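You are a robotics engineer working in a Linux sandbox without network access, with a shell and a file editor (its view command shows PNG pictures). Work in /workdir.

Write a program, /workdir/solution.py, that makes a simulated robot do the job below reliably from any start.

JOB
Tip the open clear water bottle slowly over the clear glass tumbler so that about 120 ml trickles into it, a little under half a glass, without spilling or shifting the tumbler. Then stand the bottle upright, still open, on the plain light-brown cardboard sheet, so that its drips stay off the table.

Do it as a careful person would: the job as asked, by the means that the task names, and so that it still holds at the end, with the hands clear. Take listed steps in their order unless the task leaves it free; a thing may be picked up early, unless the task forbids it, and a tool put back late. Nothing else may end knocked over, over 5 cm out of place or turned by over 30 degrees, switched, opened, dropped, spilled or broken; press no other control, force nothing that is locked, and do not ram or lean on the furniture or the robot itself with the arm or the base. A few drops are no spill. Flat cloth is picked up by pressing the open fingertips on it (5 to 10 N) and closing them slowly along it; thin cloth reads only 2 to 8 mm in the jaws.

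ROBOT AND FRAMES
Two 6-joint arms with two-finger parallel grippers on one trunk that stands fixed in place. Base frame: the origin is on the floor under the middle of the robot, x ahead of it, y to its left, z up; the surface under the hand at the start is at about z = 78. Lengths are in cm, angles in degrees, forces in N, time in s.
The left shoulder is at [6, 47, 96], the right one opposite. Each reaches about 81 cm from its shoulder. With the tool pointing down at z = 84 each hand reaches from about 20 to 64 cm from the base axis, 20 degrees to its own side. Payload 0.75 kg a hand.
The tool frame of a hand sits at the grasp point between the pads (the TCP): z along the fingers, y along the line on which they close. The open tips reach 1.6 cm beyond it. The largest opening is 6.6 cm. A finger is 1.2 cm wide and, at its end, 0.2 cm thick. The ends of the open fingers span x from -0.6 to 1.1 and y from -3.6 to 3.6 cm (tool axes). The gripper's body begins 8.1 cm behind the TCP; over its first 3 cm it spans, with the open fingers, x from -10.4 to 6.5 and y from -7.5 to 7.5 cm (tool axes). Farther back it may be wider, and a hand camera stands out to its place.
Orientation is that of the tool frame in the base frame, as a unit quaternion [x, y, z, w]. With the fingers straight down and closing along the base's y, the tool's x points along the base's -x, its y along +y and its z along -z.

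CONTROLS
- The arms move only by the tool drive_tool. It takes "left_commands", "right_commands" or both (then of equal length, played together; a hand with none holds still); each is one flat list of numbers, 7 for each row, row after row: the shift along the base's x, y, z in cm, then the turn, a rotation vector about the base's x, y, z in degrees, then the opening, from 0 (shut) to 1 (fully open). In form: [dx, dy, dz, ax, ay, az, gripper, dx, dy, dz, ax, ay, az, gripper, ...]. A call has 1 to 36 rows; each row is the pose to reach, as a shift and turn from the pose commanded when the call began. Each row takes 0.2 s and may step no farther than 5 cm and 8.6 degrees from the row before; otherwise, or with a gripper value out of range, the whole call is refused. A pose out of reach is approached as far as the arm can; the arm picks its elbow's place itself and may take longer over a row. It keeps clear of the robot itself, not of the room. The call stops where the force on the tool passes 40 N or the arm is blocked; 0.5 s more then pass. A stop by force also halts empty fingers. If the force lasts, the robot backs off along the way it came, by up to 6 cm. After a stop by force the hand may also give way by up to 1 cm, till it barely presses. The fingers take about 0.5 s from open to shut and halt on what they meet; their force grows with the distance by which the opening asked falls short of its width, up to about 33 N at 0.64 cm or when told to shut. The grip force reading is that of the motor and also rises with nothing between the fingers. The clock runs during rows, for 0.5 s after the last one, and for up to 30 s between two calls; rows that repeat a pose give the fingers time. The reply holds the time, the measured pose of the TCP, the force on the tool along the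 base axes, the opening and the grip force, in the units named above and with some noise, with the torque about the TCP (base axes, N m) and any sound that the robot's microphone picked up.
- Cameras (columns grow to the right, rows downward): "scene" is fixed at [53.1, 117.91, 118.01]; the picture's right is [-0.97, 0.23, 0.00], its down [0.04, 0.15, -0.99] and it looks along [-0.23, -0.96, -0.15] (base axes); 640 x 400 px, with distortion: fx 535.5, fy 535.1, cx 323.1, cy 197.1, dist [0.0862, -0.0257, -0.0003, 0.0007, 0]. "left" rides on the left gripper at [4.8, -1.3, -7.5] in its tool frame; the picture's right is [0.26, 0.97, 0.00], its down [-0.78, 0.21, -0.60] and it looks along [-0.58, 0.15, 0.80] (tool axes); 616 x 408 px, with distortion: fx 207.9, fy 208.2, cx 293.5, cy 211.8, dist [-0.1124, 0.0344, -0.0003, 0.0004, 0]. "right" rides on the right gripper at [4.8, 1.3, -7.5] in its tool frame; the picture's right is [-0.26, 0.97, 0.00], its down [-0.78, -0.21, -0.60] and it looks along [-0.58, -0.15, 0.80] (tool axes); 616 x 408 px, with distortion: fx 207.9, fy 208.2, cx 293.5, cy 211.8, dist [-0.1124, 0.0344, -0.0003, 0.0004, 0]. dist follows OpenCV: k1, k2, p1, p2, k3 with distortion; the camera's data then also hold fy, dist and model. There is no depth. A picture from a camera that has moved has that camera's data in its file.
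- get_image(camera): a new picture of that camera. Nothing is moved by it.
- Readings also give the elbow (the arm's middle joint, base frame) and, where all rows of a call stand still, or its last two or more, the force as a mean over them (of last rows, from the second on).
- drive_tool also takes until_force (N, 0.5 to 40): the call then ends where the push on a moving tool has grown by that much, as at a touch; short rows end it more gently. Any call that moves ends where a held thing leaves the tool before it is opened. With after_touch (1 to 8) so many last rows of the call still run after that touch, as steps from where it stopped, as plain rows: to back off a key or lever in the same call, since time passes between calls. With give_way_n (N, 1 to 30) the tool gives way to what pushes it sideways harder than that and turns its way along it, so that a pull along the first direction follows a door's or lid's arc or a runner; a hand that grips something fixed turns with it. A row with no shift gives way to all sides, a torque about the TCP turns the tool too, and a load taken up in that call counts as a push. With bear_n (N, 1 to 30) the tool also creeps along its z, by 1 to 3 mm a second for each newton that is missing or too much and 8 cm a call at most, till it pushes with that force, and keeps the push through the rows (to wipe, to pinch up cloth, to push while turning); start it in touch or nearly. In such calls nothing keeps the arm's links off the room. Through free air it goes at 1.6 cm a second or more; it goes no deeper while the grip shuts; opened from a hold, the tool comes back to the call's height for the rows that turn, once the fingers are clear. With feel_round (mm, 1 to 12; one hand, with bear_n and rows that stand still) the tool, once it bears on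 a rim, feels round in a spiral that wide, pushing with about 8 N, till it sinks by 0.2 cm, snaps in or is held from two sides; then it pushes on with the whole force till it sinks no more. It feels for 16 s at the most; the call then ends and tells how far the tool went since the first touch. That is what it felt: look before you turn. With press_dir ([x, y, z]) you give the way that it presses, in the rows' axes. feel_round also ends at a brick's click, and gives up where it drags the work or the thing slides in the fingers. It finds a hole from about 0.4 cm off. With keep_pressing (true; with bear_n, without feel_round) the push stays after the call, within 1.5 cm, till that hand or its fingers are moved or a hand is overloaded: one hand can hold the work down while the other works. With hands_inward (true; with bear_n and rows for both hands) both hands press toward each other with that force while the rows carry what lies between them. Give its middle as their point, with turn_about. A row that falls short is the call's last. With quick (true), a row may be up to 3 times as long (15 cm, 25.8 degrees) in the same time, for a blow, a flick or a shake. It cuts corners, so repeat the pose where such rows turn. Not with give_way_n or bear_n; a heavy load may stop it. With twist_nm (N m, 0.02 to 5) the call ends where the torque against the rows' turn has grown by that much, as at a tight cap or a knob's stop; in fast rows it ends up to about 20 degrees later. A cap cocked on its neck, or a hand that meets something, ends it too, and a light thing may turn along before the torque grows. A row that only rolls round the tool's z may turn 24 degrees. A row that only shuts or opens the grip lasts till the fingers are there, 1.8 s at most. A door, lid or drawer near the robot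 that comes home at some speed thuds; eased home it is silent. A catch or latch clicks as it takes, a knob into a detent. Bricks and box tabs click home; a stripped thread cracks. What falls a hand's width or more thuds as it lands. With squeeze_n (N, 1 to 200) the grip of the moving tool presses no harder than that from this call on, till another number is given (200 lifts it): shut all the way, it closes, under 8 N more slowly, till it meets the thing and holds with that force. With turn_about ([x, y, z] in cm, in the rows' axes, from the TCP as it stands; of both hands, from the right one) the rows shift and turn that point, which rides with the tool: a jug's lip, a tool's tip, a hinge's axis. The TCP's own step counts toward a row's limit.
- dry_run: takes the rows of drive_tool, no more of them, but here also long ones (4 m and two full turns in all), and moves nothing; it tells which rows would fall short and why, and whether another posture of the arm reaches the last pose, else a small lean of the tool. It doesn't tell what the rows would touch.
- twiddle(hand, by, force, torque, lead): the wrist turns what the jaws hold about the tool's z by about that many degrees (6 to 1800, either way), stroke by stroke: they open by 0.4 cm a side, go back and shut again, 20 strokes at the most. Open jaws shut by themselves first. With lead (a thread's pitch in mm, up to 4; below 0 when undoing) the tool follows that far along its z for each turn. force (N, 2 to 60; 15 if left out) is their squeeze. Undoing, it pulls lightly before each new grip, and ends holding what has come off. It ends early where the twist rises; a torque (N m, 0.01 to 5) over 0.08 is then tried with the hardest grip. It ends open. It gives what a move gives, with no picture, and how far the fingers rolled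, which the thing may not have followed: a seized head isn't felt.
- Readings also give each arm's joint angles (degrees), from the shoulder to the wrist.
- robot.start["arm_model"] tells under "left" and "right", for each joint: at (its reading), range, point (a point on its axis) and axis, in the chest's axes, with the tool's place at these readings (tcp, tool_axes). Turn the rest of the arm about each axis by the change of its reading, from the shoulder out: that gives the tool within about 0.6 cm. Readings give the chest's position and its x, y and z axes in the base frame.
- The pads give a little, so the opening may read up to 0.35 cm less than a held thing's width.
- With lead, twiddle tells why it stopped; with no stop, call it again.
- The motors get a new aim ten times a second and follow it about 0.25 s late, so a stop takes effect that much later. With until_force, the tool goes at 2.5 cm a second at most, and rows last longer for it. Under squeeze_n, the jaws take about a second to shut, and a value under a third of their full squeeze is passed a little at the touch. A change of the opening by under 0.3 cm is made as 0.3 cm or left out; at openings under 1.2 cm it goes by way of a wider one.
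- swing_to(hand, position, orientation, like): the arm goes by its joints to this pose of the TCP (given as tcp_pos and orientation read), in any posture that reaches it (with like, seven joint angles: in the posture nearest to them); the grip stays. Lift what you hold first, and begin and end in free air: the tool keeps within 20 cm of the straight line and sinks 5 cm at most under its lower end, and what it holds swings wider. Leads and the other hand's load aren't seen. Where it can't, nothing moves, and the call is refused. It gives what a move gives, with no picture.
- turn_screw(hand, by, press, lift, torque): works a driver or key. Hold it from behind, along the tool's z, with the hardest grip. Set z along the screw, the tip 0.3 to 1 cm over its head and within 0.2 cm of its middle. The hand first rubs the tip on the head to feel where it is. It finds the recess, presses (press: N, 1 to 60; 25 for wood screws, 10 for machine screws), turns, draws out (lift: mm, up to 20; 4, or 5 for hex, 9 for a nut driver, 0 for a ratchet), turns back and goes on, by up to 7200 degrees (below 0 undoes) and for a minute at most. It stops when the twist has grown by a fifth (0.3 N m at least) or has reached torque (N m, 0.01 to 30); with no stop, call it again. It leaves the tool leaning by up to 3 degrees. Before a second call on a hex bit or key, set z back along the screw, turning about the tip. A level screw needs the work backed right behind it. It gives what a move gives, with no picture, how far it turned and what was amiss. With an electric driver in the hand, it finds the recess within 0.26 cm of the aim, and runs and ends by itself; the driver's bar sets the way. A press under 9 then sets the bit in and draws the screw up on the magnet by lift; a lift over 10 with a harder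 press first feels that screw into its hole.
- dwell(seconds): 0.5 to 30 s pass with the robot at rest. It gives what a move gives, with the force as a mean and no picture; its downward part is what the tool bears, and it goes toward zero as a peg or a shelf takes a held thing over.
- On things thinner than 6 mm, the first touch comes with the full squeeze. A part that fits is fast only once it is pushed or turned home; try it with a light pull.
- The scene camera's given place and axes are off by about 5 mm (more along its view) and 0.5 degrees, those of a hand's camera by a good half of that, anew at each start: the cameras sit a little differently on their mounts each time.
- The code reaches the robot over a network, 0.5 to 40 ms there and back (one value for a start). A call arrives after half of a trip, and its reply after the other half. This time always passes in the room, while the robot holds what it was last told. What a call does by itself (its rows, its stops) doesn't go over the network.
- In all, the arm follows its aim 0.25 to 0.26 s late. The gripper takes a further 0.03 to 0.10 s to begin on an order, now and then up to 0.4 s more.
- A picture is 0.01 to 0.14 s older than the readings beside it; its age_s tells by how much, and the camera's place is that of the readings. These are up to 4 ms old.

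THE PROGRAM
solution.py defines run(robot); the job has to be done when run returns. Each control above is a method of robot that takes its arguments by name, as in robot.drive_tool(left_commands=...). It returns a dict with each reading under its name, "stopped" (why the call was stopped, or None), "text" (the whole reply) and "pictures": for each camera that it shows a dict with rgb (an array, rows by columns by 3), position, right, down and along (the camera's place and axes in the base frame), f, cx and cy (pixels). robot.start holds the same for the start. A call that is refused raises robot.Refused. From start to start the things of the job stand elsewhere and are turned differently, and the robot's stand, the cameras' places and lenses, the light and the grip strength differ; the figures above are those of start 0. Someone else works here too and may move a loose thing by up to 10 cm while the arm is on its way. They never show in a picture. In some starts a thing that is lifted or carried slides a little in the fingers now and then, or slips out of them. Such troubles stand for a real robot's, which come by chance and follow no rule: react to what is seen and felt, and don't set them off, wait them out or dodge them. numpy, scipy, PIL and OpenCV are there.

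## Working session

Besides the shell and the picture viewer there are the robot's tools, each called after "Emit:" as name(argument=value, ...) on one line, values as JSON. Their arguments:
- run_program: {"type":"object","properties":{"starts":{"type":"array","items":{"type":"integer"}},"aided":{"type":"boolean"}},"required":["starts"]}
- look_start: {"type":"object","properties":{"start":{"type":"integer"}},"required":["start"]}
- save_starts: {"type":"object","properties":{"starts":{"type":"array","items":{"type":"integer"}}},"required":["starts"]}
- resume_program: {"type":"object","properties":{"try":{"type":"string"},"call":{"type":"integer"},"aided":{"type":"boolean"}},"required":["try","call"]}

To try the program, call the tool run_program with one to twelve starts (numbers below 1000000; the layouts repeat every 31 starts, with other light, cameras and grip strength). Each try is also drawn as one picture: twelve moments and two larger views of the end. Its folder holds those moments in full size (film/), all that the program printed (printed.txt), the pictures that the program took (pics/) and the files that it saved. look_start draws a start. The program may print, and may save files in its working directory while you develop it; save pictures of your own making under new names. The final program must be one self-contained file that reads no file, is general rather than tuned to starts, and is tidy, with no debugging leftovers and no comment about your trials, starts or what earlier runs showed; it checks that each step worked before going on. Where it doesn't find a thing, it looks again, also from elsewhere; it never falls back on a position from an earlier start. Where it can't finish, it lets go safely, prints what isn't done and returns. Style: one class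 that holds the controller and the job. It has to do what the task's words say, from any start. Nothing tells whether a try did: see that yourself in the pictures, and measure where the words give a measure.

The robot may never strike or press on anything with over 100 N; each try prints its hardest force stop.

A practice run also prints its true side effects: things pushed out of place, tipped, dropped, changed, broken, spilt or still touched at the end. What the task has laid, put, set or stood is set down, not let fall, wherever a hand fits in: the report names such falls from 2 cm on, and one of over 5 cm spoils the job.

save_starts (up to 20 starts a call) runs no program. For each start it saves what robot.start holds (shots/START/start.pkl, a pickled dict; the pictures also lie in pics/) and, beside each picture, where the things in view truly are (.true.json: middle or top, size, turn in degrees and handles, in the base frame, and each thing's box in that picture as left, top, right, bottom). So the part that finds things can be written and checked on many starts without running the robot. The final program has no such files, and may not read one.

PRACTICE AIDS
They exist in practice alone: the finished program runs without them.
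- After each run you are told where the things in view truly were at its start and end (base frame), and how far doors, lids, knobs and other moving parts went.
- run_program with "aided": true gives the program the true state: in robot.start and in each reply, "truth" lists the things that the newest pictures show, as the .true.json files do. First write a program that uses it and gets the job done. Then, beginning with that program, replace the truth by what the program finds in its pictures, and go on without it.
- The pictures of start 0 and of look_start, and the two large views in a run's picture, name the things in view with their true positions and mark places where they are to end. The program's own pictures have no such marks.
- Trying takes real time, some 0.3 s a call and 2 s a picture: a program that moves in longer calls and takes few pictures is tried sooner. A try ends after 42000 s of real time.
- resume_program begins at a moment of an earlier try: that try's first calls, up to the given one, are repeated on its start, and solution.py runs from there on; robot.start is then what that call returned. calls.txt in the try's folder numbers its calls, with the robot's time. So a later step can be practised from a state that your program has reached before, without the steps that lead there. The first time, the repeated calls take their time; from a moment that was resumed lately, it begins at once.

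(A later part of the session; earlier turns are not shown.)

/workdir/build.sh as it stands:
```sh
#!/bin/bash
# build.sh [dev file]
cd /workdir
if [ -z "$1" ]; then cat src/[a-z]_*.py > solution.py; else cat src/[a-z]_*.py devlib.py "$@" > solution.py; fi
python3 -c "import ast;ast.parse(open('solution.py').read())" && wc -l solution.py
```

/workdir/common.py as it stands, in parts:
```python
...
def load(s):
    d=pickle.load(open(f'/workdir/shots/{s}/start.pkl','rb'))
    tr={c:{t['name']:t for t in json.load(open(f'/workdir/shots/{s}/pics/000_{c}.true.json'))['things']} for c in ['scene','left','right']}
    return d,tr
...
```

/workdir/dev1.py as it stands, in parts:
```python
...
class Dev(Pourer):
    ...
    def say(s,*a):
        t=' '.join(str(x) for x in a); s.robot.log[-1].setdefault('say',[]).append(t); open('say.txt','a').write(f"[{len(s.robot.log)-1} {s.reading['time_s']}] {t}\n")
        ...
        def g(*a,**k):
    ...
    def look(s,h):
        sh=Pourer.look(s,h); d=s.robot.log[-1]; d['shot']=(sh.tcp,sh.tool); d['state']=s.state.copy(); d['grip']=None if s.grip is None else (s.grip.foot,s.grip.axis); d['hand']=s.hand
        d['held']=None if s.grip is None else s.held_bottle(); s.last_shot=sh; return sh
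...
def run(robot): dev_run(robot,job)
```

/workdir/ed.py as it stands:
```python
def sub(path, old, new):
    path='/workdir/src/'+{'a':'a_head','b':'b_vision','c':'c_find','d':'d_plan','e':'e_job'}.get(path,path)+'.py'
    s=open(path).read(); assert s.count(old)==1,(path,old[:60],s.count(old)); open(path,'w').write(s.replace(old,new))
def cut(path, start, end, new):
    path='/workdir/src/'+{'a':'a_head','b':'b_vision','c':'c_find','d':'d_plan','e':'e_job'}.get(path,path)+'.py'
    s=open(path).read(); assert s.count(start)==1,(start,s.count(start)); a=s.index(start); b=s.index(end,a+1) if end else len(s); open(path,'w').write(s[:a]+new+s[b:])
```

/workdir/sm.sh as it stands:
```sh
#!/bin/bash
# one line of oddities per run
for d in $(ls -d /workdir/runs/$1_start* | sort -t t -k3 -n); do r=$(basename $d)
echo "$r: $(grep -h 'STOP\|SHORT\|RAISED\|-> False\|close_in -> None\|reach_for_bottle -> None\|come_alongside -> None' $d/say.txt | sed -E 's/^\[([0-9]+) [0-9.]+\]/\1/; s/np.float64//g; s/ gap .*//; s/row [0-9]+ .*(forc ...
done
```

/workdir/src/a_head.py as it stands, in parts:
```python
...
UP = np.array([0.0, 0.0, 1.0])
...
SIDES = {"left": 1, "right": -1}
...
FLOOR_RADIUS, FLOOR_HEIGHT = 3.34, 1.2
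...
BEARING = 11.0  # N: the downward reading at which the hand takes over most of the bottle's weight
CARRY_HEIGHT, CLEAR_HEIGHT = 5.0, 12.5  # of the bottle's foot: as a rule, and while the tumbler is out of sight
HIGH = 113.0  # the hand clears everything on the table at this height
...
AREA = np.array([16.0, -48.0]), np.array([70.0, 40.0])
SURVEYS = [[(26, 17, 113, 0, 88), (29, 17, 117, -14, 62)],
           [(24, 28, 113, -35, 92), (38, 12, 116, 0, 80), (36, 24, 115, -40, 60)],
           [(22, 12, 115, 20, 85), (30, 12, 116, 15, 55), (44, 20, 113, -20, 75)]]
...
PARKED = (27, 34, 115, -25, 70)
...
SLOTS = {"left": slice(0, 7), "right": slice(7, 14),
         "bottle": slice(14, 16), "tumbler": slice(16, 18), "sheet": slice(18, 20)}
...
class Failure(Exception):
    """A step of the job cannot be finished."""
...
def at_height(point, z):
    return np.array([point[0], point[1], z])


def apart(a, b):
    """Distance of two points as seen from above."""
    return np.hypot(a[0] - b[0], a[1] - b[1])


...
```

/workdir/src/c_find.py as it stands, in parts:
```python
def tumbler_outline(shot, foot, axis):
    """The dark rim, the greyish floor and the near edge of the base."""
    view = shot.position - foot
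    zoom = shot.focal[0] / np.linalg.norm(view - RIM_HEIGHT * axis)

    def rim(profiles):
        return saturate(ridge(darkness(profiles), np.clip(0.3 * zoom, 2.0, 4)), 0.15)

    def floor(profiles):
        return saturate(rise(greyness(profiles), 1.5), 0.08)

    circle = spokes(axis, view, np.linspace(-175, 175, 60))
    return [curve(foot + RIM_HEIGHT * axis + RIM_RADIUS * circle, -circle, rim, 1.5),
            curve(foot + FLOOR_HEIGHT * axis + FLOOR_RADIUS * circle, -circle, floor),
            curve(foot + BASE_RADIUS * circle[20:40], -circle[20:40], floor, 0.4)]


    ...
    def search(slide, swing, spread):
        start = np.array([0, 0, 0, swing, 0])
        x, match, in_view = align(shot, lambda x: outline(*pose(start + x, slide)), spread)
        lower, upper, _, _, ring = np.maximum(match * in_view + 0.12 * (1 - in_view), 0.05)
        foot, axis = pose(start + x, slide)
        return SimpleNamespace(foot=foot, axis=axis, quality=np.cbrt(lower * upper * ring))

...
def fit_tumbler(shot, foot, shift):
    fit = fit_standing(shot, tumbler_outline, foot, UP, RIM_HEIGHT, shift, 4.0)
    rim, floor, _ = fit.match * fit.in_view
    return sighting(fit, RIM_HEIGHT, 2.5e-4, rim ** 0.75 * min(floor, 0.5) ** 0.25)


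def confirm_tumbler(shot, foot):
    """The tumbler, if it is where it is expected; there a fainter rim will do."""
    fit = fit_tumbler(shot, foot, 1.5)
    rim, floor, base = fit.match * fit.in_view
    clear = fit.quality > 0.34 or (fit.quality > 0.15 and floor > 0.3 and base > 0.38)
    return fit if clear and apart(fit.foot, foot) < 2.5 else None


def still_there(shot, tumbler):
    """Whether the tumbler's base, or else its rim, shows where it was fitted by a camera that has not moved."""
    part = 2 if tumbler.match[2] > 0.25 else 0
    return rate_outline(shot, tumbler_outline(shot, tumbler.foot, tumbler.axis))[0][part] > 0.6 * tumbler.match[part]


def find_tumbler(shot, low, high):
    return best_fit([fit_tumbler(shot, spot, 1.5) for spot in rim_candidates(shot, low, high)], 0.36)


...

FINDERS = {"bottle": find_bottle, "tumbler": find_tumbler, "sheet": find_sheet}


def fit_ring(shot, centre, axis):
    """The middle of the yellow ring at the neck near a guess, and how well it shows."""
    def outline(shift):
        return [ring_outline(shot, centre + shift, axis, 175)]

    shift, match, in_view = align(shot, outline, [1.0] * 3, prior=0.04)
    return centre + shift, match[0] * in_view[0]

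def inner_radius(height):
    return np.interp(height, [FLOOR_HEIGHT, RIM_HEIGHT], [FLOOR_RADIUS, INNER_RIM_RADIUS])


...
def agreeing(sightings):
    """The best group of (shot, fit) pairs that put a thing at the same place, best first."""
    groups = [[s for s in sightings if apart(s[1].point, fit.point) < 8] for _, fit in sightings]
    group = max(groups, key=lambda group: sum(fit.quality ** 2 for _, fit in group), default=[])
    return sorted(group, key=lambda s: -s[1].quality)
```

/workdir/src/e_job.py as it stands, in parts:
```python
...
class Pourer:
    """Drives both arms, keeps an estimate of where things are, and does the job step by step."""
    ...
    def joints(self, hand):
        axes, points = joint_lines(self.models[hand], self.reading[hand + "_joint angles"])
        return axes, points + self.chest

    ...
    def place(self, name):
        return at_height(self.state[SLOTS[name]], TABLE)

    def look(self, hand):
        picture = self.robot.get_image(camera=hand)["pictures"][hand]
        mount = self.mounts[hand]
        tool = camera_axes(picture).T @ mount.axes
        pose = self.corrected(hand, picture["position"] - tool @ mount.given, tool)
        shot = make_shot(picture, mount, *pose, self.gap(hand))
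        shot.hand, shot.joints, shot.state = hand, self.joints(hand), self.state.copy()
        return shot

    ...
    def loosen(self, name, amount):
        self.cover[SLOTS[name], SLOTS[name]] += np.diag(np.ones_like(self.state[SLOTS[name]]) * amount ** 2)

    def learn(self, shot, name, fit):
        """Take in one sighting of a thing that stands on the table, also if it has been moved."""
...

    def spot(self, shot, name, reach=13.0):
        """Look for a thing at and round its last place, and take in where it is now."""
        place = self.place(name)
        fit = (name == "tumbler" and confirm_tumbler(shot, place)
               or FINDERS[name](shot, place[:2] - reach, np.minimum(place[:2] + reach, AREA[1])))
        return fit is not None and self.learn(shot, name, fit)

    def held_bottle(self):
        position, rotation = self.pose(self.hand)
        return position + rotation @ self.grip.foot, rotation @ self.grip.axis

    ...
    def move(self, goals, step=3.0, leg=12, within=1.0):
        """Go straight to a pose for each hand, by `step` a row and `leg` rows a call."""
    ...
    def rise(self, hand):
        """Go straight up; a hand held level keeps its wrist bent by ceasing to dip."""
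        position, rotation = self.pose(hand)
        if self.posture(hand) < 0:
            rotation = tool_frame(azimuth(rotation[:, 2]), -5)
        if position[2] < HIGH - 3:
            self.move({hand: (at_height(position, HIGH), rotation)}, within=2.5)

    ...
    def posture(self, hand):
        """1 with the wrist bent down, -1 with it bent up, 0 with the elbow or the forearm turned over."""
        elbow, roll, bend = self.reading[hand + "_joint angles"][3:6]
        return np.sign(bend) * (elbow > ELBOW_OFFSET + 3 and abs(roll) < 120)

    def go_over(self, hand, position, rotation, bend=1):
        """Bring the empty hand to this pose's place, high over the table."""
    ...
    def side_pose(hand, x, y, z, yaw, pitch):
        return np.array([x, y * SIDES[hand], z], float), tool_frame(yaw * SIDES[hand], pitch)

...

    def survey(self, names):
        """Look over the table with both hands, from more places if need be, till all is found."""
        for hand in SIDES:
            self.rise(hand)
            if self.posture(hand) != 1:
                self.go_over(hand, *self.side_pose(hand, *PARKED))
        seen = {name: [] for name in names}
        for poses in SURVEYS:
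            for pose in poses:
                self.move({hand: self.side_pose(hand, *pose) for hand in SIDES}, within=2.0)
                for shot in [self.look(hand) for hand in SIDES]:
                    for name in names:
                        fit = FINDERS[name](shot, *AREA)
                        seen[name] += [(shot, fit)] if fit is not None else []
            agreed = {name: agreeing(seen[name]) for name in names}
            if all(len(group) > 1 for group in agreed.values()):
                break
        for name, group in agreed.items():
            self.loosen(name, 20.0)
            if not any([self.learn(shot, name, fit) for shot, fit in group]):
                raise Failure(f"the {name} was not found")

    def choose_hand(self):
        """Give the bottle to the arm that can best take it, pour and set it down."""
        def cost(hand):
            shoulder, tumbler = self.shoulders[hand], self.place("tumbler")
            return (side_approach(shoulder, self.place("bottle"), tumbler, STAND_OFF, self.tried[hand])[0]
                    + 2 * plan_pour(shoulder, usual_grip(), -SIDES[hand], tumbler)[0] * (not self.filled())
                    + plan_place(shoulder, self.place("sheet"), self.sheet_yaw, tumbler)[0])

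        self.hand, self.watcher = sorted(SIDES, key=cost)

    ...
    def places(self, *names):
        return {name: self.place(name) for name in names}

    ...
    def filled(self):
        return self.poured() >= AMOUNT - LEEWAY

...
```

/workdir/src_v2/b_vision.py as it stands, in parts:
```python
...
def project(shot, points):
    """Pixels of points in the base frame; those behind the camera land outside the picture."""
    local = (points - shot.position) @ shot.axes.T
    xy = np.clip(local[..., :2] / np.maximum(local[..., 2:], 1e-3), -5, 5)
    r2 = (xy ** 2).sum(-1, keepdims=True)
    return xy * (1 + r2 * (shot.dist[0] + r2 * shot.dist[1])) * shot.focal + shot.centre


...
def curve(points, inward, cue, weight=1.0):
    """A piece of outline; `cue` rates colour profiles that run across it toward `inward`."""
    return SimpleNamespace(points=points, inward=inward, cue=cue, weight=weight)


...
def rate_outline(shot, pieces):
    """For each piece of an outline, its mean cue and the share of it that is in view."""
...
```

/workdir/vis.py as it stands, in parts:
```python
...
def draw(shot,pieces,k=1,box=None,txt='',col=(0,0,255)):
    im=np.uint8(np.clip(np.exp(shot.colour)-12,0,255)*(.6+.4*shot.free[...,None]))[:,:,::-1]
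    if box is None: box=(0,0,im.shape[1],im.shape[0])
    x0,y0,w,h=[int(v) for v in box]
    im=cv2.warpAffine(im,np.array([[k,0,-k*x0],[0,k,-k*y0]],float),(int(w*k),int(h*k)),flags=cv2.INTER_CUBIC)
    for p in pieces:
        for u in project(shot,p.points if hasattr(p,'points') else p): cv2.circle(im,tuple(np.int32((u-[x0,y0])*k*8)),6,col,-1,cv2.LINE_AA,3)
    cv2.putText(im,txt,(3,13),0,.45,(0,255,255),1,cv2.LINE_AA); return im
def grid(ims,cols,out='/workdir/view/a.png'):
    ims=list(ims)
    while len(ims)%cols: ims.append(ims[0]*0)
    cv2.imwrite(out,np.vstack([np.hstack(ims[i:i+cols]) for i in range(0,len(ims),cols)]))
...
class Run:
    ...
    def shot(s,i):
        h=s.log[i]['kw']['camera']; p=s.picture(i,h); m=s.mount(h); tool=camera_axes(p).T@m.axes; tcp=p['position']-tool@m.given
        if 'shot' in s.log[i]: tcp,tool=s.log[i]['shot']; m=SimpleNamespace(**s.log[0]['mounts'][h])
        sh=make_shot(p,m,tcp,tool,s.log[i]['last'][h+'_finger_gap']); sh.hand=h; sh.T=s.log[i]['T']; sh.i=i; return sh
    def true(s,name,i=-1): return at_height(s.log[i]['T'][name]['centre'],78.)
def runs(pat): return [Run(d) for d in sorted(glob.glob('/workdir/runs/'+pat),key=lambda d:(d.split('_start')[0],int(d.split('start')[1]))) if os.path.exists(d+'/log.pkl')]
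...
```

View /workdir/view/a.png

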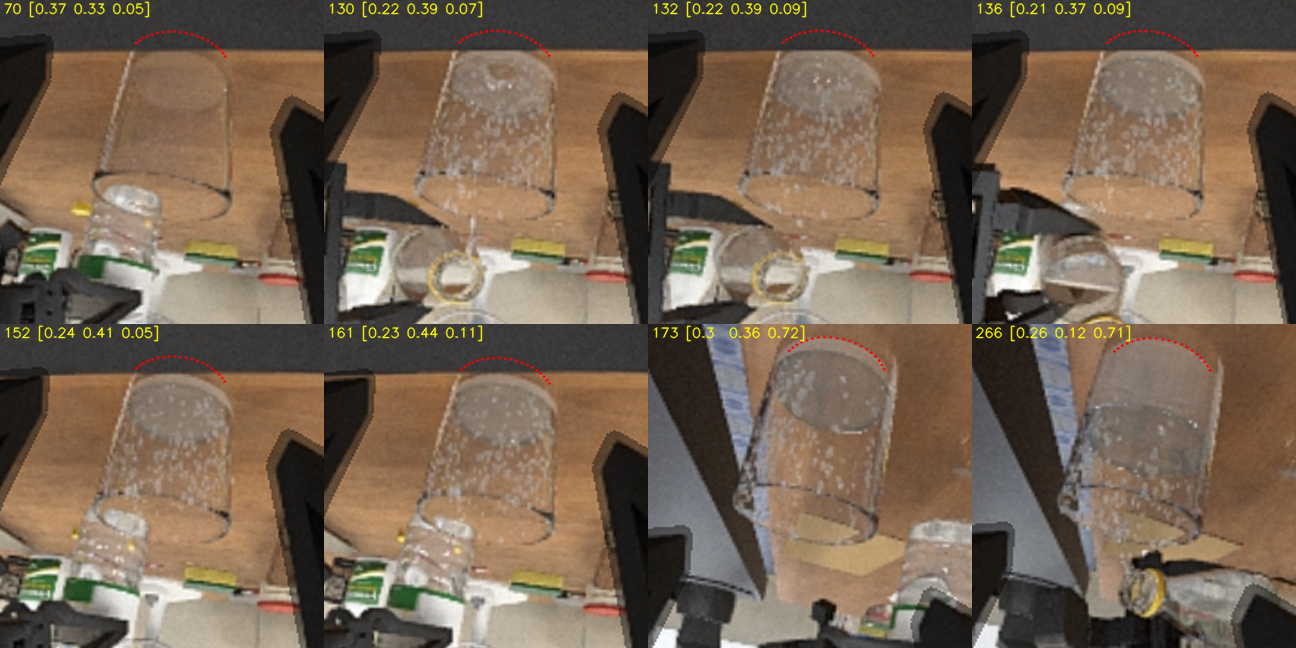

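```bash
cd /workdir && python3 - <<'EOF'
import sys; sys.path.insert(0,'/workdir')
from ed import *
sub('c','''    """The dark rim, the greyish floor and the near edge of the base."""''','''    """The dark rim, the greyish floor or top of the water, and the near edge of the base."""''')
sub('c','curve(foot + FLOOR_HEIGHT * axis + FLOOR_RADIUS * circle, -circle, floor),','curve(foot + shot.level * axis + inner_radius(shot.level) * circle, -circle, floor),')
sub('c','''    part = 2 if tumbler.match[2] > 0.25 else 0
    return rate_outline(shot, tumbler_outline(shot, tumbler.foot, tumbler.axis))[0][part] > 0.6 * tumbler.match[part]
''','''    rim, _, base = rate_outline(shot, tumbler_outline(shot, tumbler.foot, tumbler.axis))[0]
    return base > 0.6 * tumbler.match[2] if tumbler.match[2] > 0.25 else rim > 0.4 * tumbler.match[0]
''')
sub('e','''        shot.hand, shot.joints, shot.state = hand, self.joints(hand), self.state.copy()
''','''        shot.hand, shot.joints, shot.state, shot.level = hand, self.joints(hand), self.state.copy(), self.level
''')
EOF
sed -i "s/sh.i=i; return sh/sh.i=i; sh.level=s.log[i].get('level',1.2); return sh/" vis.py
sed -i "s/d\['hand'\]=s.hand$/d['hand']=s.hand; d['level']=s.level/" dev1.py
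cat > t45.py <<'EOF'
from vis import *
import re
r=Run('024_start11')
for i in (152,161,173):
    sh=r.shot(i); sh.level=1.95; f=fit_tumbler(sh,at_height(r.log[i]['state'][16:18],78),1.5); print(i,f.foot,f.match,round(f.quality,2))
for r in runs('024*'):
    k=[i for i,d in enumerate(r.log) if any('trickle ' in s for s in d.get('say',[]))][-1]; L=float(re.search(r'level ([\d.]+)',r.log[k]['say'][-1]).group(1))
    w=r.log[k]['kw']['camera']; o=[]
    for i in [k]+[i for i,h in r.pics if i>k and h==w][:1]:
      for lv in (1.2,L):
        sh=r.shot(i); sh.level=lv; p=at_height(r.log[i]['state'][16:18],78); f=confirm_tumbler(sh,p) or find_tumbler(sh,p[:2]-13,p[:2]+13)
        o.append(f"{apart(f.foot,r.true('tumbler')):.1f}/{f.quality:.2f}" if f else '-')
    zs=[(d['truth']['water bottle']['centre'][2]-88.65,i) for i,d in enumerate(r.log) if 'carry' in d['where'] and 'water bottle' in d.get('truth',{})]
    print(r.name,o,'lowest carry %.1f'%min(zs)[0])
EOF
python3 t45.py
```

```text
152 [25.11 19.78 78.28] [0.24 0.61 0.09] 0.29
161 [25.02 19.69 78.34] [0.25 0.64 0.07] 0.3
173 [26.17 17.55 77.36] [0.25 0.4  0.65] 0.28
024_start11 ['-', '2.8/0.28', '-', '-'] lowest carry 4.9
024_start26 ['0.9/0.25', '0.9/0.26', '-', '-'] lowest carry 4.5
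024_start27 ['1.8/0.30', '1.4/0.22', '-', '-'] lowest carry 4.4
024_start28 ['1.7/0.37', '0.6/0.32', '0.4/0.31', '0.3/0.31'] lowest carry 5.0
024_start29 ['2.4/0.27', '0.4/0.24', '-', '-'] lowest carry 4.0
024_start30 ['0.5/0.29', '0.6/0.27', '0.7/0.23', '1.2/0.25'] lowest carry 4.4
024_start33 ['1.5/0.29', '0.6/0.27', '-', '-'] lowest carry 5.0
024_start35 ['2.0/0.27', '0.5/0.16', '17.8/0.42', '21.9/0.39'] lowest carry 2.9
024_start47 ['1.4/0.24', '1.3/0.21', '1.2/0.17', '0.4/0.17'] lowest carry 4.5
024_start50 ['1.1/0.23', '0.4/0.20', '0.8/0.21', '1.0/0.21'] lowest carry 3.9
024_start55 ['1.0/0.35', '2.2/0.36', '-', '-'] lowest carry 4.6
024_start56 ['1.2/0.27', '0.7/0.25', '-', '-'] lowest carry 4.3
```

```bash
cd /workdir && cat > t46.py <<'EOF'
from vis import *
import re
ims=[]
r=Run('024_start11'); sh=r.shot(173); sh.level=1.95; f=fit_tumbler(sh,at_height(r.log[173]['state'][16:18],78),1.5); c=project(sh,f.foot+6*UP)
ims.append(draw(sh,tumbler_outline(sh,f.foot,f.axis),2.4,(c[0]-100,c[1]-70,200,140)))
f=fit_tumbler(sh,r.true('tumbler'),.5); print(f.foot,f.match,r.log[173]['state'][16:18]);ims.append(draw(sh,tumbler_outline(sh,f.foot,f.axis),2.4,(c[0]-100,c[1]-70,200,140)))
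for n in ('024_start35','024_start29'):
    r=Run(n); k=[i for i,d in enumerate(r.log) if any('trickle ' in s for s in d.get('say',[]))][-1]; w=r.log[k]['kw']['camera']; i=[i for i,h in r.pics if i>k and h==w][0]
    sh=r.shot(i); sh.level=4.4; p=at_height(r.log[i]['state'][16:18],78); f=find_tumbler(sh,p[:2]-13,p[:2]+13); g=fit_tumbler(sh,p,1.5); print(i,g.foot,g.match,g.in_view,f and (f.foot,f.match))
    ims.append(cv2.resize(draw(sh,tumbler_outline(sh,g.foot,g.axis)+(tumbler_outline(sh,f.foot,f.axis) if f else [])),(480,336),interpolation=cv2.INTER_AREA))
grid(ims,2)
EOF
python3 t46.py
```

```text
[26.14 19.88 78.28] [0.22 0.67 0.12] [26.25 18.01]
385 [53.07  9.49 78.3 ] [0.1  0.59 0.74] [0.7  0.68 0.7 ] (array([69.43, 23.64, 78.28]), array([0.4 , 0.36, 0.78], dtype=float32))
193 [42.82 23.95 78.15] [0.   0.   0.75] [0.  0.  0.5] None
```

View /workdir/view/a.png

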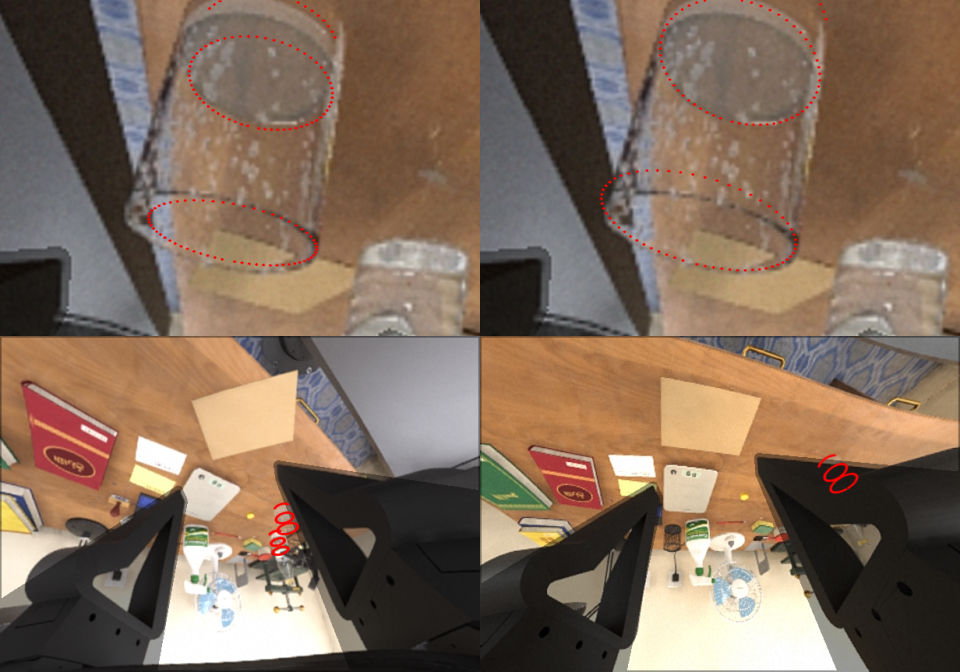

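```bash
cd /workdir && python3 - <<'EOF'
import sys; sys.path.insert(0,'/workdir')
from ed import *
cut('e','    def spot(','    def held_bottle','''    def spot(self, shot, name):
        """Look for a thing at and round its last place, and take in where it is now."""
        fit = find_near(shot, name, self.place(name))
        return fit is not None and self.learn(shot, name, fit)

''')
sub('c','''"sheet": find_sheet}

''','''"sheet": find_sheet}


def find_near(shot, name, place, reach=14.0):
    """A thing at its last place, or as far from it as someone may have moved it."""
    fit = (name == "tumbler" and confirm_tumbler(shot, place)
           or FINDERS[name](shot, place[:2] - reach, np.minimum(place[:2] + reach, AREA[1])))
    return fit if fit is not None and apart(fit.foot, place) < reach else None

''')
cut('e','    def survey(','    def choose_hand','''    def survey(self, sought):
        """Look over the table with both hands, from more places if need be, till these things are found.
        The others are looked for round their last places."""
        for hand in SIDES:
            self.rise(hand)
            if self.posture(hand) != 1:
                self.go_over(hand, *self.side_pose(hand, *PARKED))
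        seen = {name: [] for name in FINDERS}
        for poses in SURVEYS:
            for pose in poses:
                self.move({hand: self.side_pose(hand, *pose) for hand in SIDES}, within=2.0)
                for shot in [self.look(hand) for hand in SIDES]:
                    for name, finder in FINDERS.items():
                        fit = finder(shot, *AREA) if name in sought else find_near(shot, name, self.place(name))
                        seen[name] += [(shot, fit)] if fit is not None else []
            agreed = {name: agreeing(sightings) for name, sightings in seen.items()}
            if all(len(agreed[name]) > 1 for name in sought):
                break
        for name, group in agreed.items():
            if name in sought or len(group) > 1:
                self.loosen(name, 20.0)
                if not any([self.learn(shot, name, fit) for shot, fit in group]):
                    raise Failure(f"the {name} was not found")

''')
sub('a','CARRY_HEIGHT, CLEAR_HEIGHT = 5.0, 12.5','CARRY_HEIGHT, CLEAR_HEIGHT = 4.5, 12.5')
EOF
python3 - <<'EOF'
import glob,pickle,numpy as np
n=0
for f in sorted(glob.glob('/workdir/runs/*/log.pkl')):
    L=pickle.load(open(f,'rb')); first={}; n+=1; seen=set()
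    for i,d in enumerate(L):
        for k,t in d.get('truth',{}).items():
            c=np.array(t['centre']); 
            if k in first and np.hypot(*(c-first[k])[:2])>2.5 and k not in seen and not (k=='water bottle' and min(d.get('left_finger_gap',7),d.get('right_finger_gap',7))<6.3):
                print(f.split('/')[3],i,k,first[k],c,d['where'][:4]); seen.add(k)
            first[k]=c
print(n)
EOF
```

```text
Traceback (most recent call last):
  File "<stdin>", line 6, in <module>
AttributeError: 'list' object has no attribute 'items'
```

```bash
cd /workdir && cat > t47.py <<'EOF'
import glob,pickle,numpy as np,sys
n=set()
for f in sorted(glob.glob('/workdir/runs/%s*/log.pkl'%(sys.argv[1] if len(sys.argv)>1 else ''))):
    L=pickle.load(open(f,'rb')); first={}; seen=set()
    for i,d in enumerate(L):
        if not isinstance(d.get('truth'),dict): continue
        n.add(f.split('_start')[1])
        for k,t in d['truth'].items():
            c=np.array(t['centre']); 
            if k in first and np.hypot(*(c-first[k])[:2])>2.5 and k not in seen and not (k=='water bottle' and (c[2]>89 or first[k][2]>89 or min(d.get('left_finger_gap',7),d.get('right_finger_gap',7))<6.3)):
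                print(f.split('/')[3],i,k,first[k],c,d['where'][:4]); seen.add(k)
            first[k]=c
print(len(n),'start numbers')
EOF
python3 t47.py
cat > dev5.py <<'EOF'
# pretend that a thing has been moved: its estimate is wrong, and it is not looked at, until a given moment
CASES={(25,5):('bottle',(5,-7),'reach'),(46,10):('bottle',(-4,7),'close'),(53,-7):('tumbler',(6,6),'lifted'),(42,-3):('tumbler',(-2,-9),'watch'),
       (45,8):('sheet',(7,-6),'locate'),(42,2):('sheet',(3,9),'carry'),(50,4):('tumbler',(8,3),'aim'),(49,0):('bottle',(3,1),'close')}
class Dev5(Dev):
    blind=None
    def survey(s,n):
        Pourer.survey(s,n)
        if s.hand is None:
            s.case=CASES[min(CASES,key=lambda k:apart(k,s.place('bottle')))]; print(s.case); s.blind=s.case[0]; s.state[SLOTS[s.blind]]+=s.case[1]
    def open(s,w):
        if s.blind and s.case[2]==w: s.blind=None; s.say('UNBLIND')
    def spot(s,shot,name): return True if name==s.blind else Pourer.spot(s,shot,name)
    def reach_for_bottle(s): s.open('reach'); return Pourer.reach_for_bottle(s)
    def close_in(s,y): s.open('close'); return Pourer.close_in(s,y)
    def come_alongside(s,a): s.open('lifted'); return Pourer.come_alongside(s,a)
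    def watch(s,p,t,d,e,*a):
        if e>0: s.open('watch'); s.open('aim')
        return Pourer.watch(s,p,t,d,e,*a)
    def carry(s,*a):
        if s.filled(): s.open('carry')
        return Pourer.carry(s,*a)
    def locate(s,n):
        if n=='sheet': s.open('locate')
        return Pourer.locate(s,n)
def job(r):
    P=Dev5(r)
    try: P.run()
    finally: print(P.hand,'t',P.reading['time_s'],'calls',len(r.log),'stops',sum(bool(d.get('stopped')) for d in r.log))
EOF
./build.sh dev1.py dev5.py
```

```text
017_start9 66 water bottle [45.7 -2.3 86.9] [47.7  0.1 81.2] ['send', 'send', 'drive', 'move']
018_start9 279 tumbler [59.1 14.7 82.6] [61.8 15.2 82.6] ['send', 'send', 'drive', 'close_in']
37 start numbers
1643 solution.py
```

Emit:
run_program(starts=[73,62,65,77,81,82,84,87], aided=true)

```text
start 73: the program ran to its end; ended at 259 s after 322 calls; force stops 0; side effects: none; picture: runs/025_start73/film.png
truly, at the start (base frame, cm): water bottle middle [25.2, 4.7, 88.6], turned 20.0 degrees; tumbler middle [25.8, 19.9, 82.6], turned -82.0 degrees; packing board middle [30.9, -15.7, 78.1], turned -98.0 degrees; kitchen scale tare button middle [49.4, -27.5, 79.9], slid to -0.0 (shut 0.0, open 0.2)
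truly, at the end (base frame, cm): water bottle middle [31.0, -12.5, 88.9], turned 9.0 degrees; tumbler middle [25.8, 19.9, 82.6], turned -82.0 degrees; packing board middle [30.9, -15.7, 78.1], turned -98.0 degrees; kitchen scale tare button middle [49.4, -27.5, 79.9], slid to -0.0 (shut 0.0, open 0.2); kitchen scale middle [58.0, -22.0, 78.9], turned -90.0 degrees; index card middle [50.5, -40.0, 78.0], turned -85.0 degrees
truly, parts that move: kitchen scale tare button slides from 0 (shut) to 2 (open) mm: -0 at the start, -0 to -0 on the way, -0 at the end; spray bottle trigger turns from 0 (shut) to 20 (open) degrees: -0 at the start, -0 to -0 on the way, -0 at the end; poetry book cover turns from 0 (shut) to 180 (open) degrees: -0 at the start, -0 to -0 on the way, -0 at the end; middle table drawer slides from 0 (shut) to 330 (open) mm: 0 at the start, 0 to 0 on the way, 0 at the end
('bottle', (5, -7), 'reach')
Starting anew: things have been moved.
trickle False 77 ml; trickle True 114 ml; Poured about 114 ml; the bottle stands on the sheet.
right t 258.8 calls 323 stops 0

start 62: the program ran to its end; ended at 164 s after 153 calls; force stops 17, the hardest at 40 N; side effects: none; picture: runs/025_start62/film.png
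truly, at the start (base frame, cm): water bottle middle [46.4, 10.1, 88.6], turned -161.0 degrees; tumbler middle [34.4, 26.2, 82.6], turned 167.0 degrees; packing board middle [36.0, -23.8, 78.1], turned -129.0 degrees; kitchen scale tare button middle [54.4, -22.5, 79.9], slid to -0.0 (shut 0.0, open 0.2); middle table drawer middle [44.8, -2.5, 65.7], slid to 0.0 (shut 0.0, open 33.0)
truly, at the end (base frame, cm): water bottle middle [45.7, 8.1, 88.6], turned -179.0 degrees; tumbler middle [34.4, 26.2, 82.6], turned 167.0 degrees; packing board middle [36.0, -23.8, 78.1], turned -129.0 degrees; lid middle [63.0, 5.0, 78.6], turned -90.0 degrees; kitchen scale tare button middle [54.4, -22.5, 79.9], slid to -0.0 (shut 0.0, open 0.2); spray bottle trigger middle [81.7, -6.6, 100.5], turned to -0.0 degrees (shut 0.0, open 20.0); kitchen scale middle [63.0, -17.0, 78.9], turned -90.0 degrees
truly, parts that move: kitchen scale tare button slides from 0 (shut) to 2 (open) mm: -0 at the start, -0 to -0 on the way, -0 at the end; middle table drawer slides from 0 (shut) to 330 (open) mm: 0 at the start, 0 to 0 on the way, 0 at the end; spray bottle trigger turns from 0 (shut) to 20 (open) degrees: -0 at the start, -0 to -0 on the way, -0 at the end; poetry book cover turns from 0 (shut) to 180 (open) degrees: -0 at the start, -0 to -0 on the way, -0 at the end; left table drawer slides from 0 (shut) to 330 (open) mm: 0 at the start, 0 to 0 on the way, 0 at the end
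('sheet', (7, -6), 'locate')
Starting anew: the bottle has slid in the fingers.
Not done: row 1 steps farther than a row can; nothing moved. About 0 ml are in the tumbler, and the bottle is not known to stand on the sheet.
right t 163.5 calls 154 stops 17

start 65: the program ran to its end; ended at 163 s after 226 calls; force stops 0; side effects: none; picture: runs/025_start65/film.png
truly, at the start (base frame, cm): water bottle middle [53.1, -6.9, 88.6], turned -53.0 degrees; tumbler middle [35.5, 8.4, 82.6], turned 32.0 degrees; packing board middle [35.7, -28.5, 78.1], turned -159.0 degrees; dust cloth middle [65.7, 57.3, 78.1], its own corners [[50.0, 71.9, 78.1], [50.9, 43.7, 78.3], [79.6, 43.6, 78.1], [78.8, 71.9, 78.1]], 100% lying open
truly, at the end (base frame, cm): water bottle middle [38.6, -27.6, 88.9], turned -39.0 degrees; tumbler middle [35.5, 8.4, 82.6], turned 32.0 degrees; packing board middle [35.7, -28.5, 78.1], turned -159.0 degrees; kitchen scale tare button middle [54.4, -32.5, 79.9], slid to -0.0 (shut 0.0, open 0.2); index card middle [55.5, -45.0, 78.0], turned -85.0 degrees; kitchen scale middle [63.0, -27.0, 78.9], turned -90.0 degrees
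truly, parts that move: kitchen scale tare button slides from 0 (shut) to 2 (open) mm: -0 at the start, -0 to -0 on the way, -0 at the end; poetry book cover turns from 0 (shut) to 180 (open) degrees: -0 at the start, -0 to -0 on the way, -0 at the end; spray bottle trigger turns from 0 (shut) to 20 (open) degrees: -0 at the start, -0 to -0 on the way, -0 at the end; middle table drawer slides from 0 (shut) to 330 (open) mm: 0 at the start, 0 to 0 on the way, 0 at the end; desk fan speed dial turns from 0 (shut) to 120 (open) degrees: 0 at the start, 0 to 0 on the way, 0 at the end; left table drawer slides from 0 (shut) to 330 (open) mm: 0 at the start, 0 to 0 on the way, 0 at the end; right table drawer slides from 0 (shut) to 330 (open) mm: 0 at the start, 0 to 0 on the way, 0 at the end; history book cover turns from 0 (shut) to 180 (open) degrees: -0 at the start, -0 to -0 on the way, -0 at the end
('tumbler', (6, 6), 'lifted')
trickle True 122 ml; Poured about 122 ml; the bottle stands on the sheet.
right t 162.8 calls 227 stops 0

start 77: the program ran to its end; ended at 164 s after 214 calls; force stops 0; side effects: none; picture: runs/025_start77/film.png
truly, at the start (base frame, cm): water bottle middle [42.5, -2.9, 88.6], turned 111.0 degrees; tumbler middle [36.8, 14.8, 82.6], turned -174.0 degrees; packing board middle [34.3, -23.6, 78.1], turned 67.0 degrees; kitchen scale tare button middle [54.4, -27.5, 79.9], slid to -0.0 (shut 0.0, open 0.2)
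truly, at the end (base frame, cm): water bottle middle [35.6, -21.1, 88.9], turned 95.0 degrees; tumbler middle [36.8, 14.8, 82.6], turned -174.0 degrees; packing board middle [34.3, -23.6, 78.1], turned 67.0 degrees; kitchen scale tare button middle [54.4, -27.5, 79.9], slid to -0.0 (shut 0.0, open 0.2); index card middle [55.5, -40.0, 78.0], turned -85.0 degrees
truly, parts that move: kitchen scale tare button slides from 0 (shut) to 2 (open) mm: -0 at the start, -0 to -0 on the way, -0 at the end; middle table drawer slides from 0 (shut) to 330 (open) mm: 0 at the start, 0 to 0 on the way, 0 at the end; spray bottle trigger turns from 0 (shut) to 20 (open) degrees: -0 at the start, -0 to -0 on the way, -0 at the end; poetry book cover turns from 0 (shut) to 180 (open) degrees: -0 at the start, -0 to -0 on the way, -0 at the end; left table drawer slides from 0 (shut) to 330 (open) mm: 0 at the start, 0 to 0 on the way, 0 at the end; right table drawer slides from 0 (shut) to 330 (open) mm: 0 at the start, 0 to 0 on the way, 0 at the end; history book cover turns from 0 (shut) to 180 (open) degrees: -0 at the start, -0 to -0 on the way, -0 at the end
('tumbler', (-2, -9), 'watch')
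trickle True 122 ml; Poured about 122 ml; the bottle stands on the sheet.
right t 163.8 calls 215 stops 0

start 81: the program ran to its end; ended at 205 s after 288 calls; force stops 0; side effects: none; picture: runs/025_start81/film.png
truly, at the start (base frame, cm): water bottle middle [45.2, 7.8, 88.6], turned 146.0 degrees; tumbler middle [37.7, 22.6, 82.6], turned 111.0 degrees; packing board middle [32.4, -10.6, 78.1], turned -166.0 degrees; kitchen scale tare button middle [49.4, -22.5, 79.9], slid to -0.0 (shut 0.0, open 0.2); lid middle [58.0, 5.0, 78.6], turned -90.0 degrees; kitchen scale middle [58.0, -17.0, 78.9], turned -90.0 degrees; middle table drawer middle [39.8, -2.5, 65.7], slid to 0.0 (shut 0.0, open 33.0)
truly, at the end (base frame, cm): water bottle middle [44.6, 8.2, 88.6], turned 128.0 degrees; tumbler middle [37.7, 22.6, 82.6], turned 111.0 degrees; packing board middle [32.4, -10.6, 78.1], turned -166.0 degrees; lid middle [58.0, 5.0, 78.6], turned -90.0 degrees; kitchen scale tare button middle [49.4, -22.5, 79.9], slid to -0.0 (shut 0.0, open 0.2); index card middle [50.5, -35.0, 78.0], turned -85.0 degrees
truly, parts that move: kitchen scale tare button slides from 0 (shut) to 2 (open) mm: -0 at the start, -0 to -0 on the way, -0 at the end; middle table drawer slides from 0 (shut) to 330 (open) mm: 0 at the start, 0 to 0 on the way, 0 at the end; poetry book cover turns from 0 (shut) to 180 (open) degrees: -0 at the start, -0 to -0 on the way, -0 at the end; spray bottle trigger turns from 0 (shut) to 20 (open) degrees: -0 at the start, -0 to -0 on the way, -0 at the end; desk fan vanes turns from 0 (shut) to 180 (open) degrees: -0 at the start, -0 to -0 on the way, -0 at the end; desk fan speed dial turns from 0 (shut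) to 120 (open) degrees: 0 at the start, 0 to 0 on the way, 0 at the end; ink pad lid turns from 0 (shut) to 180 (open) degrees: 180 at the start, 180 to 180 on the way, 180 at the end; history book cover turns from 0 (shut) to 180 (open) degrees: -0 at the start, -0 to -0 on the way, -0 at the end
('sheet', (7, -6), 'locate')
trickle True 120 ml; Not done: the sheet was not found. About 120 ml are in the tumbler, and the bottle is not known to stand on the sheet.
left t 205.4 calls 289 stops 0

start 82: the program ran to its end; ended at 170 s after 232 calls; force stops 0; side effects: none; picture: runs/025_start82/film.png
truly, at the start (base frame, cm): water bottle middle [42.0, 2.3, 88.6], turned 162.0 degrees; tumbler middle [30.0, 6.3, 82.6], turned 66.0 degrees; packing board middle [32.5, -29.8, 78.1], turned 121.0 degrees; kitchen scale tare button middle [49.4, -27.5, 79.9], slid to -0.0 (shut 0.0, open 0.2); index card middle [50.5, -40.0, 78.0], turned -85.0 degrees; kitchen scale middle [58.0, -22.0, 78.9], turned -90.0 degrees; index card middle [60.5, -39.5, 78.0], turned -93.0 degrees
truly, at the end (base frame, cm): water bottle middle [41.7, 2.1, 88.6], turned 160.0 degrees; tumbler middle [30.0, 6.3, 82.6], turned 66.0 degrees; packing board middle [32.5, -29.8, 78.1], turned 121.0 degrees; lid middle [58.0, 0.0, 78.6], turned -90.0 degrees; kitchen scale tare button middle [49.4, -27.5, 79.9], slid to -0.0 (shut 0.0, open 0.2); kitchen scale middle [58.0, -22.0, 78.9], turned -90.0 degrees
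truly, parts that move: kitchen scale tare button slides from 0 (shut) to 2 (open) mm: -0 at the start, -0 to -0 on the way, -0 at the end; spray bottle trigger turns from 0 (shut) to 20 (open) degrees: -0 at the start, -0 to -0 on the way, -0 at the end; poetry book cover turns from 0 (shut) to 180 (open) degrees: -0 at the start, -0 to -0 on the way, -0 at the end; middle table drawer slides from 0 (shut) to 330 (open) mm: 0 at the start, 0 to 0 on the way, 0 at the end
('sheet', (3, 9), 'carry')
trickle True 118 ml; Not done: the sheet was not found. About 118 ml are in the tumbler, and the bottle is not known to stand on the sheet.
right t 170.5 calls 233 stops 0

start 84: the program ran to its end; ended at 172 s after 235 calls; force stops 0; side effects: none; picture: runs/025_start84/film.png
truly, at the start (base frame, cm): water bottle middle [49.9, 4.0, 88.6], turned 108.0 degrees; tumbler middle [33.0, 7.7, 82.6], turned -149.0 degrees; packing board middle [34.0, -21.0, 78.1], turned 170.0 degrees; kitchen scale tare button middle [54.4, -27.5, 79.9], slid to -0.0 (shut 0.0, open 0.2)
truly, at the end (base frame, cm): water bottle middle [35.2, -20.6, 88.9], turned 48.0 degrees; tumbler middle [33.0, 7.7, 82.6], turned -149.0 degrees; packing board middle [34.0, -21.0, 78.1], turned 170.0 degrees; kitchen scale tare button middle [54.4, -27.5, 79.9], slid to -0.0 (shut 0.0, open 0.2)
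truly, parts that move: kitchen scale tare button slides from 0 (shut) to 2 (open) mm: -0 at the start, -0 to -0 on the way, -0 at the end; middle table drawer slides from 0 (shut) to 330 (open) mm: 0 at the start, 0 to 0 on the way, 0 at the end; spray bottle trigger turns from 0 (shut) to 20 (open) degrees: -0 at the start, -0 to -0 on the way, -0 at the end; poetry book cover turns from 0 (shut) to 180 (open) degrees: -0 at the start, -0 to -0 on the way, -0 at the end; desk fan speed dial turns from 0 (shut) to 120 (open) degrees: 0 at the start, 0 to 0 on the way, 0 at the end
('tumbler', (8, 3), 'aim')
trickle True 118 ml; Poured about 118 ml; the bottle stands on the sheet.
right t 172.3 calls 236 stops 0

start 87: the program ran to its end; ended at 244 s after 312 calls; force stops 0; side effects: none; picture: runs/025_start87/film.png
truly, at the start (base frame, cm): water bottle middle [49.1, 0.4, 88.6], turned -50.0 degrees; tumbler middle [27.8, 14.5, 82.6], turned -54.0 degrees; packing board middle [34.0, -11.0, 78.1], turned -92.0 degrees; kitchen scale tare button middle [49.4, -27.5, 79.9], slid to -0.0 (shut 0.0, open 0.2); lid middle [58.0, 0.0, 78.6], turned -90.0 degrees; middle table drawer middle [39.8, -7.5, 65.7], slid to 0.0 (shut 0.0, open 33.0); kitchen scale middle [58.0, -22.0, 78.9], turned -90.0 degrees
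truly, at the end (base frame, cm): water bottle middle [32.1, -11.7, 88.9], turned -33.0 degrees; tumbler middle [27.8, 14.5, 82.6], turned -54.0 degrees; packing board middle [34.0, -11.0, 78.1], turned -92.0 degrees; kitchen scale tare button middle [49.4, -27.5, 79.9], slid to -0.0 (shut 0.0, open 0.2); index card middle [50.5, -40.0, 78.0], turned -85.0 degrees
truly, parts that move: kitchen scale tare button slides from 0 (shut) to 2 (open) mm: -0 at the start, -0 to -0 on the way, -0 at the end; middle table drawer slides from 0 (shut) to 330 (open) mm: 0 at the start, 0 to 0 on the way, 0 at the end; spray bottle trigger turns from 0 (shut) to 20 (open) degrees: -0 at the start, -0 to -0 on the way, -0 at the end; poetry book cover turns from 0 (shut) to 180 (open) degrees: -0 at the start, -0 to -0 on the way, -0 at the end; left table drawer slides from 0 (shut) to 330 (open) mm: 0 at the start, 0 to 0 on the way, 0 at the end; desk fan speed dial turns from 0 (shut) to 120 (open) degrees: 0 at the start, 0 to 0 on the way, 0 at the end
('bottle', (3, 1), 'close')
trickle True 120 ml; Poured about 120 ml; the bottle stands on the sheet.
left t 244.1 calls 313 stops 0
```

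```bash
cd /workdir; ./sm.sh 025 12; grep -v '  tilt' runs/025_start81/say.txt | tail -42 | grep -v measure_grip | cut -c1-110 | head -24; echo; grep -v 'STOP' runs/025_start62/say.txt | cut -c1-170
```

```text
025_start62: 44 STOP right stopped in force;67 STOP right stopped in force;71 SHORT right 1.3 aim;72 STOP right stopped in force;80 SHORT right 0.6 aim;81 aim RAISED Setback the bottle has slid in the f;81 pour RAISED Setback the bottle has slid in the ;82 STOP right stopped in force;84 STOP right stopped in force;87 STOP right stopped in force;100 carry RAISED Setback the arm does not reach fa;105 SHORT right 5.8 set_down;
025_start65: 184 glimpse sheet False right;
025_start73: 28 reach_for_bottle RAISED Setback things have bee;28 take_bottle RAISED Setback things have beend;172 trickle False right;285 glimpse sheet False right;
025_start77: 176 glimpse sheet False right;
025_start81: 43 glimpse tumbler False left;241 glimpse sheet False left;243 glimpse sheet False left;245 glimpse sheet False left;247 glimpse sheet False left;250 glimpse sheet False left;250 locate RAISED Failure the sheet was not found;250 stand_bottle RAISED Failure the sheet was not ;
025_start82: 190 glimpse sheet False right;191 glimpse sheet False right;192 glimpse sheet False right;194 glimpse sheet False right;196 glimpse sheet False right;196 locate RAISED Failure the sheet was not found;196 stand_bottle RAISED Failure the sheet was not ;
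025_start84: 195 glimpse sheet False right;212 glimpse sheet False right;213 glimpse sheet False right;214 glimpse sheet False right;
025_start87: 73 aim False left;97 aim False left;120 aim False left;144 SHORT left 0.6 aim;289 glimpse sheet False left;
[61 56.2] carry  -> True left
[68 63.6] come_alongside  -> ok left gap 5.55 grip [-0.2  0.1  0. ] [-0. -0.  0.] mid [47.7 31.7 93.1] tilt 0.
[75 71.8] aim  -> True left gap 5.58 grip [-0.2  0.1  0. ] [-0. -0.  0.] mid [46.6 30.1 91. ] tilt 59.5
[186 118.0] trickle  -> True left gap 5.55 grip [-0.2  0.1  0. ] [-0. -0.  0.] mid [46.8 29.9 90.9] tilt 60.4 
[193 125.7] pour  -> None left
[197 132.4] glimpse ['sheet'] -> True left
[238 159.5] carry  -> True left
[238 159.5] UNBLIND
[241 162.0] glimpse ['sheet'] -> False left
[243 163.3] glimpse ['sheet'] -> False left
[245 165.4] glimpse ['sheet'] -> False left
[247 167.3] glimpse ['sheet'] -> False left
[250 170.6] glimpse ['sheet'] -> False left
[250 170.6] locate RAISED Failure the sheet was not found
[250 170.6] stand_bottle RAISED Failure the sheet was not found
[270 184.1] carry  -> True left
[279 193.9] set_fingers  -> None left
[286 201.4] back_off  -> None left
[286 201.4] set_down  -> None left
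[286 201.4] put_away  -> None left
[288 205.4] withdraw  -> None left

[7 5.8] survey  -> None None b[-1.04 -1.23] t[-0.51 -0.78] s[ 5.89 -6.26]
[7 5.8] choose_hand  -> None right
[16 19.4] reach_for_bottle  -> 54.83766093550946 right
[31 30.7] close_in  -> ok right TRUE [46.5, 10.2, 88.6] 0
[32 32.2] set_fingers  -> None right
[33 32.2] measure_grip  -> True right gap 5.6 grip [-0.  -0.1  0.3] [-0. -0.  0.] mid [47.6 10.1 88.8] tilt 0.9 q 0.40 TRUE [46.6, 10.2, 88.7] 0
[39 37.3] measure_grip  -> True right gap 5.6 grip [-0.  -0.1  0.3] [-0. -2.  1.] mid [46.6  8.9 88.9] tilt 2.0 q 0.42 TRUE [45.5, 9.0, 88.7] 1
[42 39.7] measure_grip  -> True right gap 5.6 grip [-0.  -0.1  0.3] [-0. -2.  1.] mid [47.1  9.1 90.6] tilt 0.3 q 0.42 TRUE [46.0, 9.2, 90.4] 1
[48 46.2] measure_grip  -> True right gap 5.6 grip [-0.  -0.1  0.3] [-0. -2.  1.] mid [47.   9.2 93.2] tilt 0.1 q 0.43 TRUE [45.8, 9.3, 93.0] 1
[48 46.2] lift  -> None right gap 5.6 grip [-0.  -0.1  0.3] [-0. -2.  1.] mid [47.   9.2 93.2] tilt 0.1
[48 46.2] take_bottle  -> None right
[50 48.4] glimpse ['tumbler'] -> True right
[53 51.5] measure_grip  -> True right gap 5.6 grip [-0.  -0.1  0.3] [-0. -2.  1.] mid [45.5 13.1 93. ] tilt 0.4 q 0.41 TRUE [44.3, 13.4, 92.9] 1
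[56 53.3] measure_grip  -> True right gap 5.6 grip [-0.  -0.1  0.3] [-0. -2.  1.] mid [44.1 16.7 93.1] tilt 0.7 q 0.40 TRUE [43.0, 17.0, 93.0] 0
[57 53.3] carry  -> True right
[61 57.5] come_alongside  -> ok right gap 5.6 grip [-0.  -0.1  0.3] [-0. -2.  1.] mid [44.2 16.7 93. ] tilt 0.6 match [0.43 0.45 0.41]
[71 70.6] SHORT {'right': np.float64(1.3)} ['move', 'aim']
[75 74.4] measure_grip  -> True right gap 5.63 grip [ 0.5 -0.1  0.4] [-0. -7.  0.] mid [43.3 17.8 90.9] tilt 59.7 q 0.54 TRUE [42.3, 18.0, 90.8] 59
[80 78.7] SHORT {'right': np.float64(0.6)} ['move', 'aim']
[81 78.7] measure_grip  -> True right gap 5.63 grip [ 0.6 -0.1  0.5] [-0. -9.  0.] mid [44.5 19.  89.9] tilt 59.9 q 0.55 TRUE [43.5, 19.2, 89.9] 59
[81 78.7] aim RAISED Setback the bottle has slid in the fingers
[81 78.7] pour RAISED Setback the bottle has slid in the fingers
[99 99.6] measure_grip  -> True right gap 5.6 grip [ 0.9 -0.1  0.9] [ -0. -29.   1.] mid [47.   9.  92.9] tilt 21.8 q 0.33 TRUE [45.8, 8.7, 93.0] 24
[100 99.6] carry RAISED Setback the arm does not reach far enough with the bottle
[105 104.5] SHORT {'right': np.float64(5.8)} ['move', 'set_down']
[118 120.1] carry RAISED Setback an arm was stopped
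[141 146.8] set_fingers  -> None right
[150 156.5] back_off  -> None right
[150 156.5] set_down  -> None right
[150 156.5] put_away  -> None right
[153 163.5] withdraw  -> None right
```

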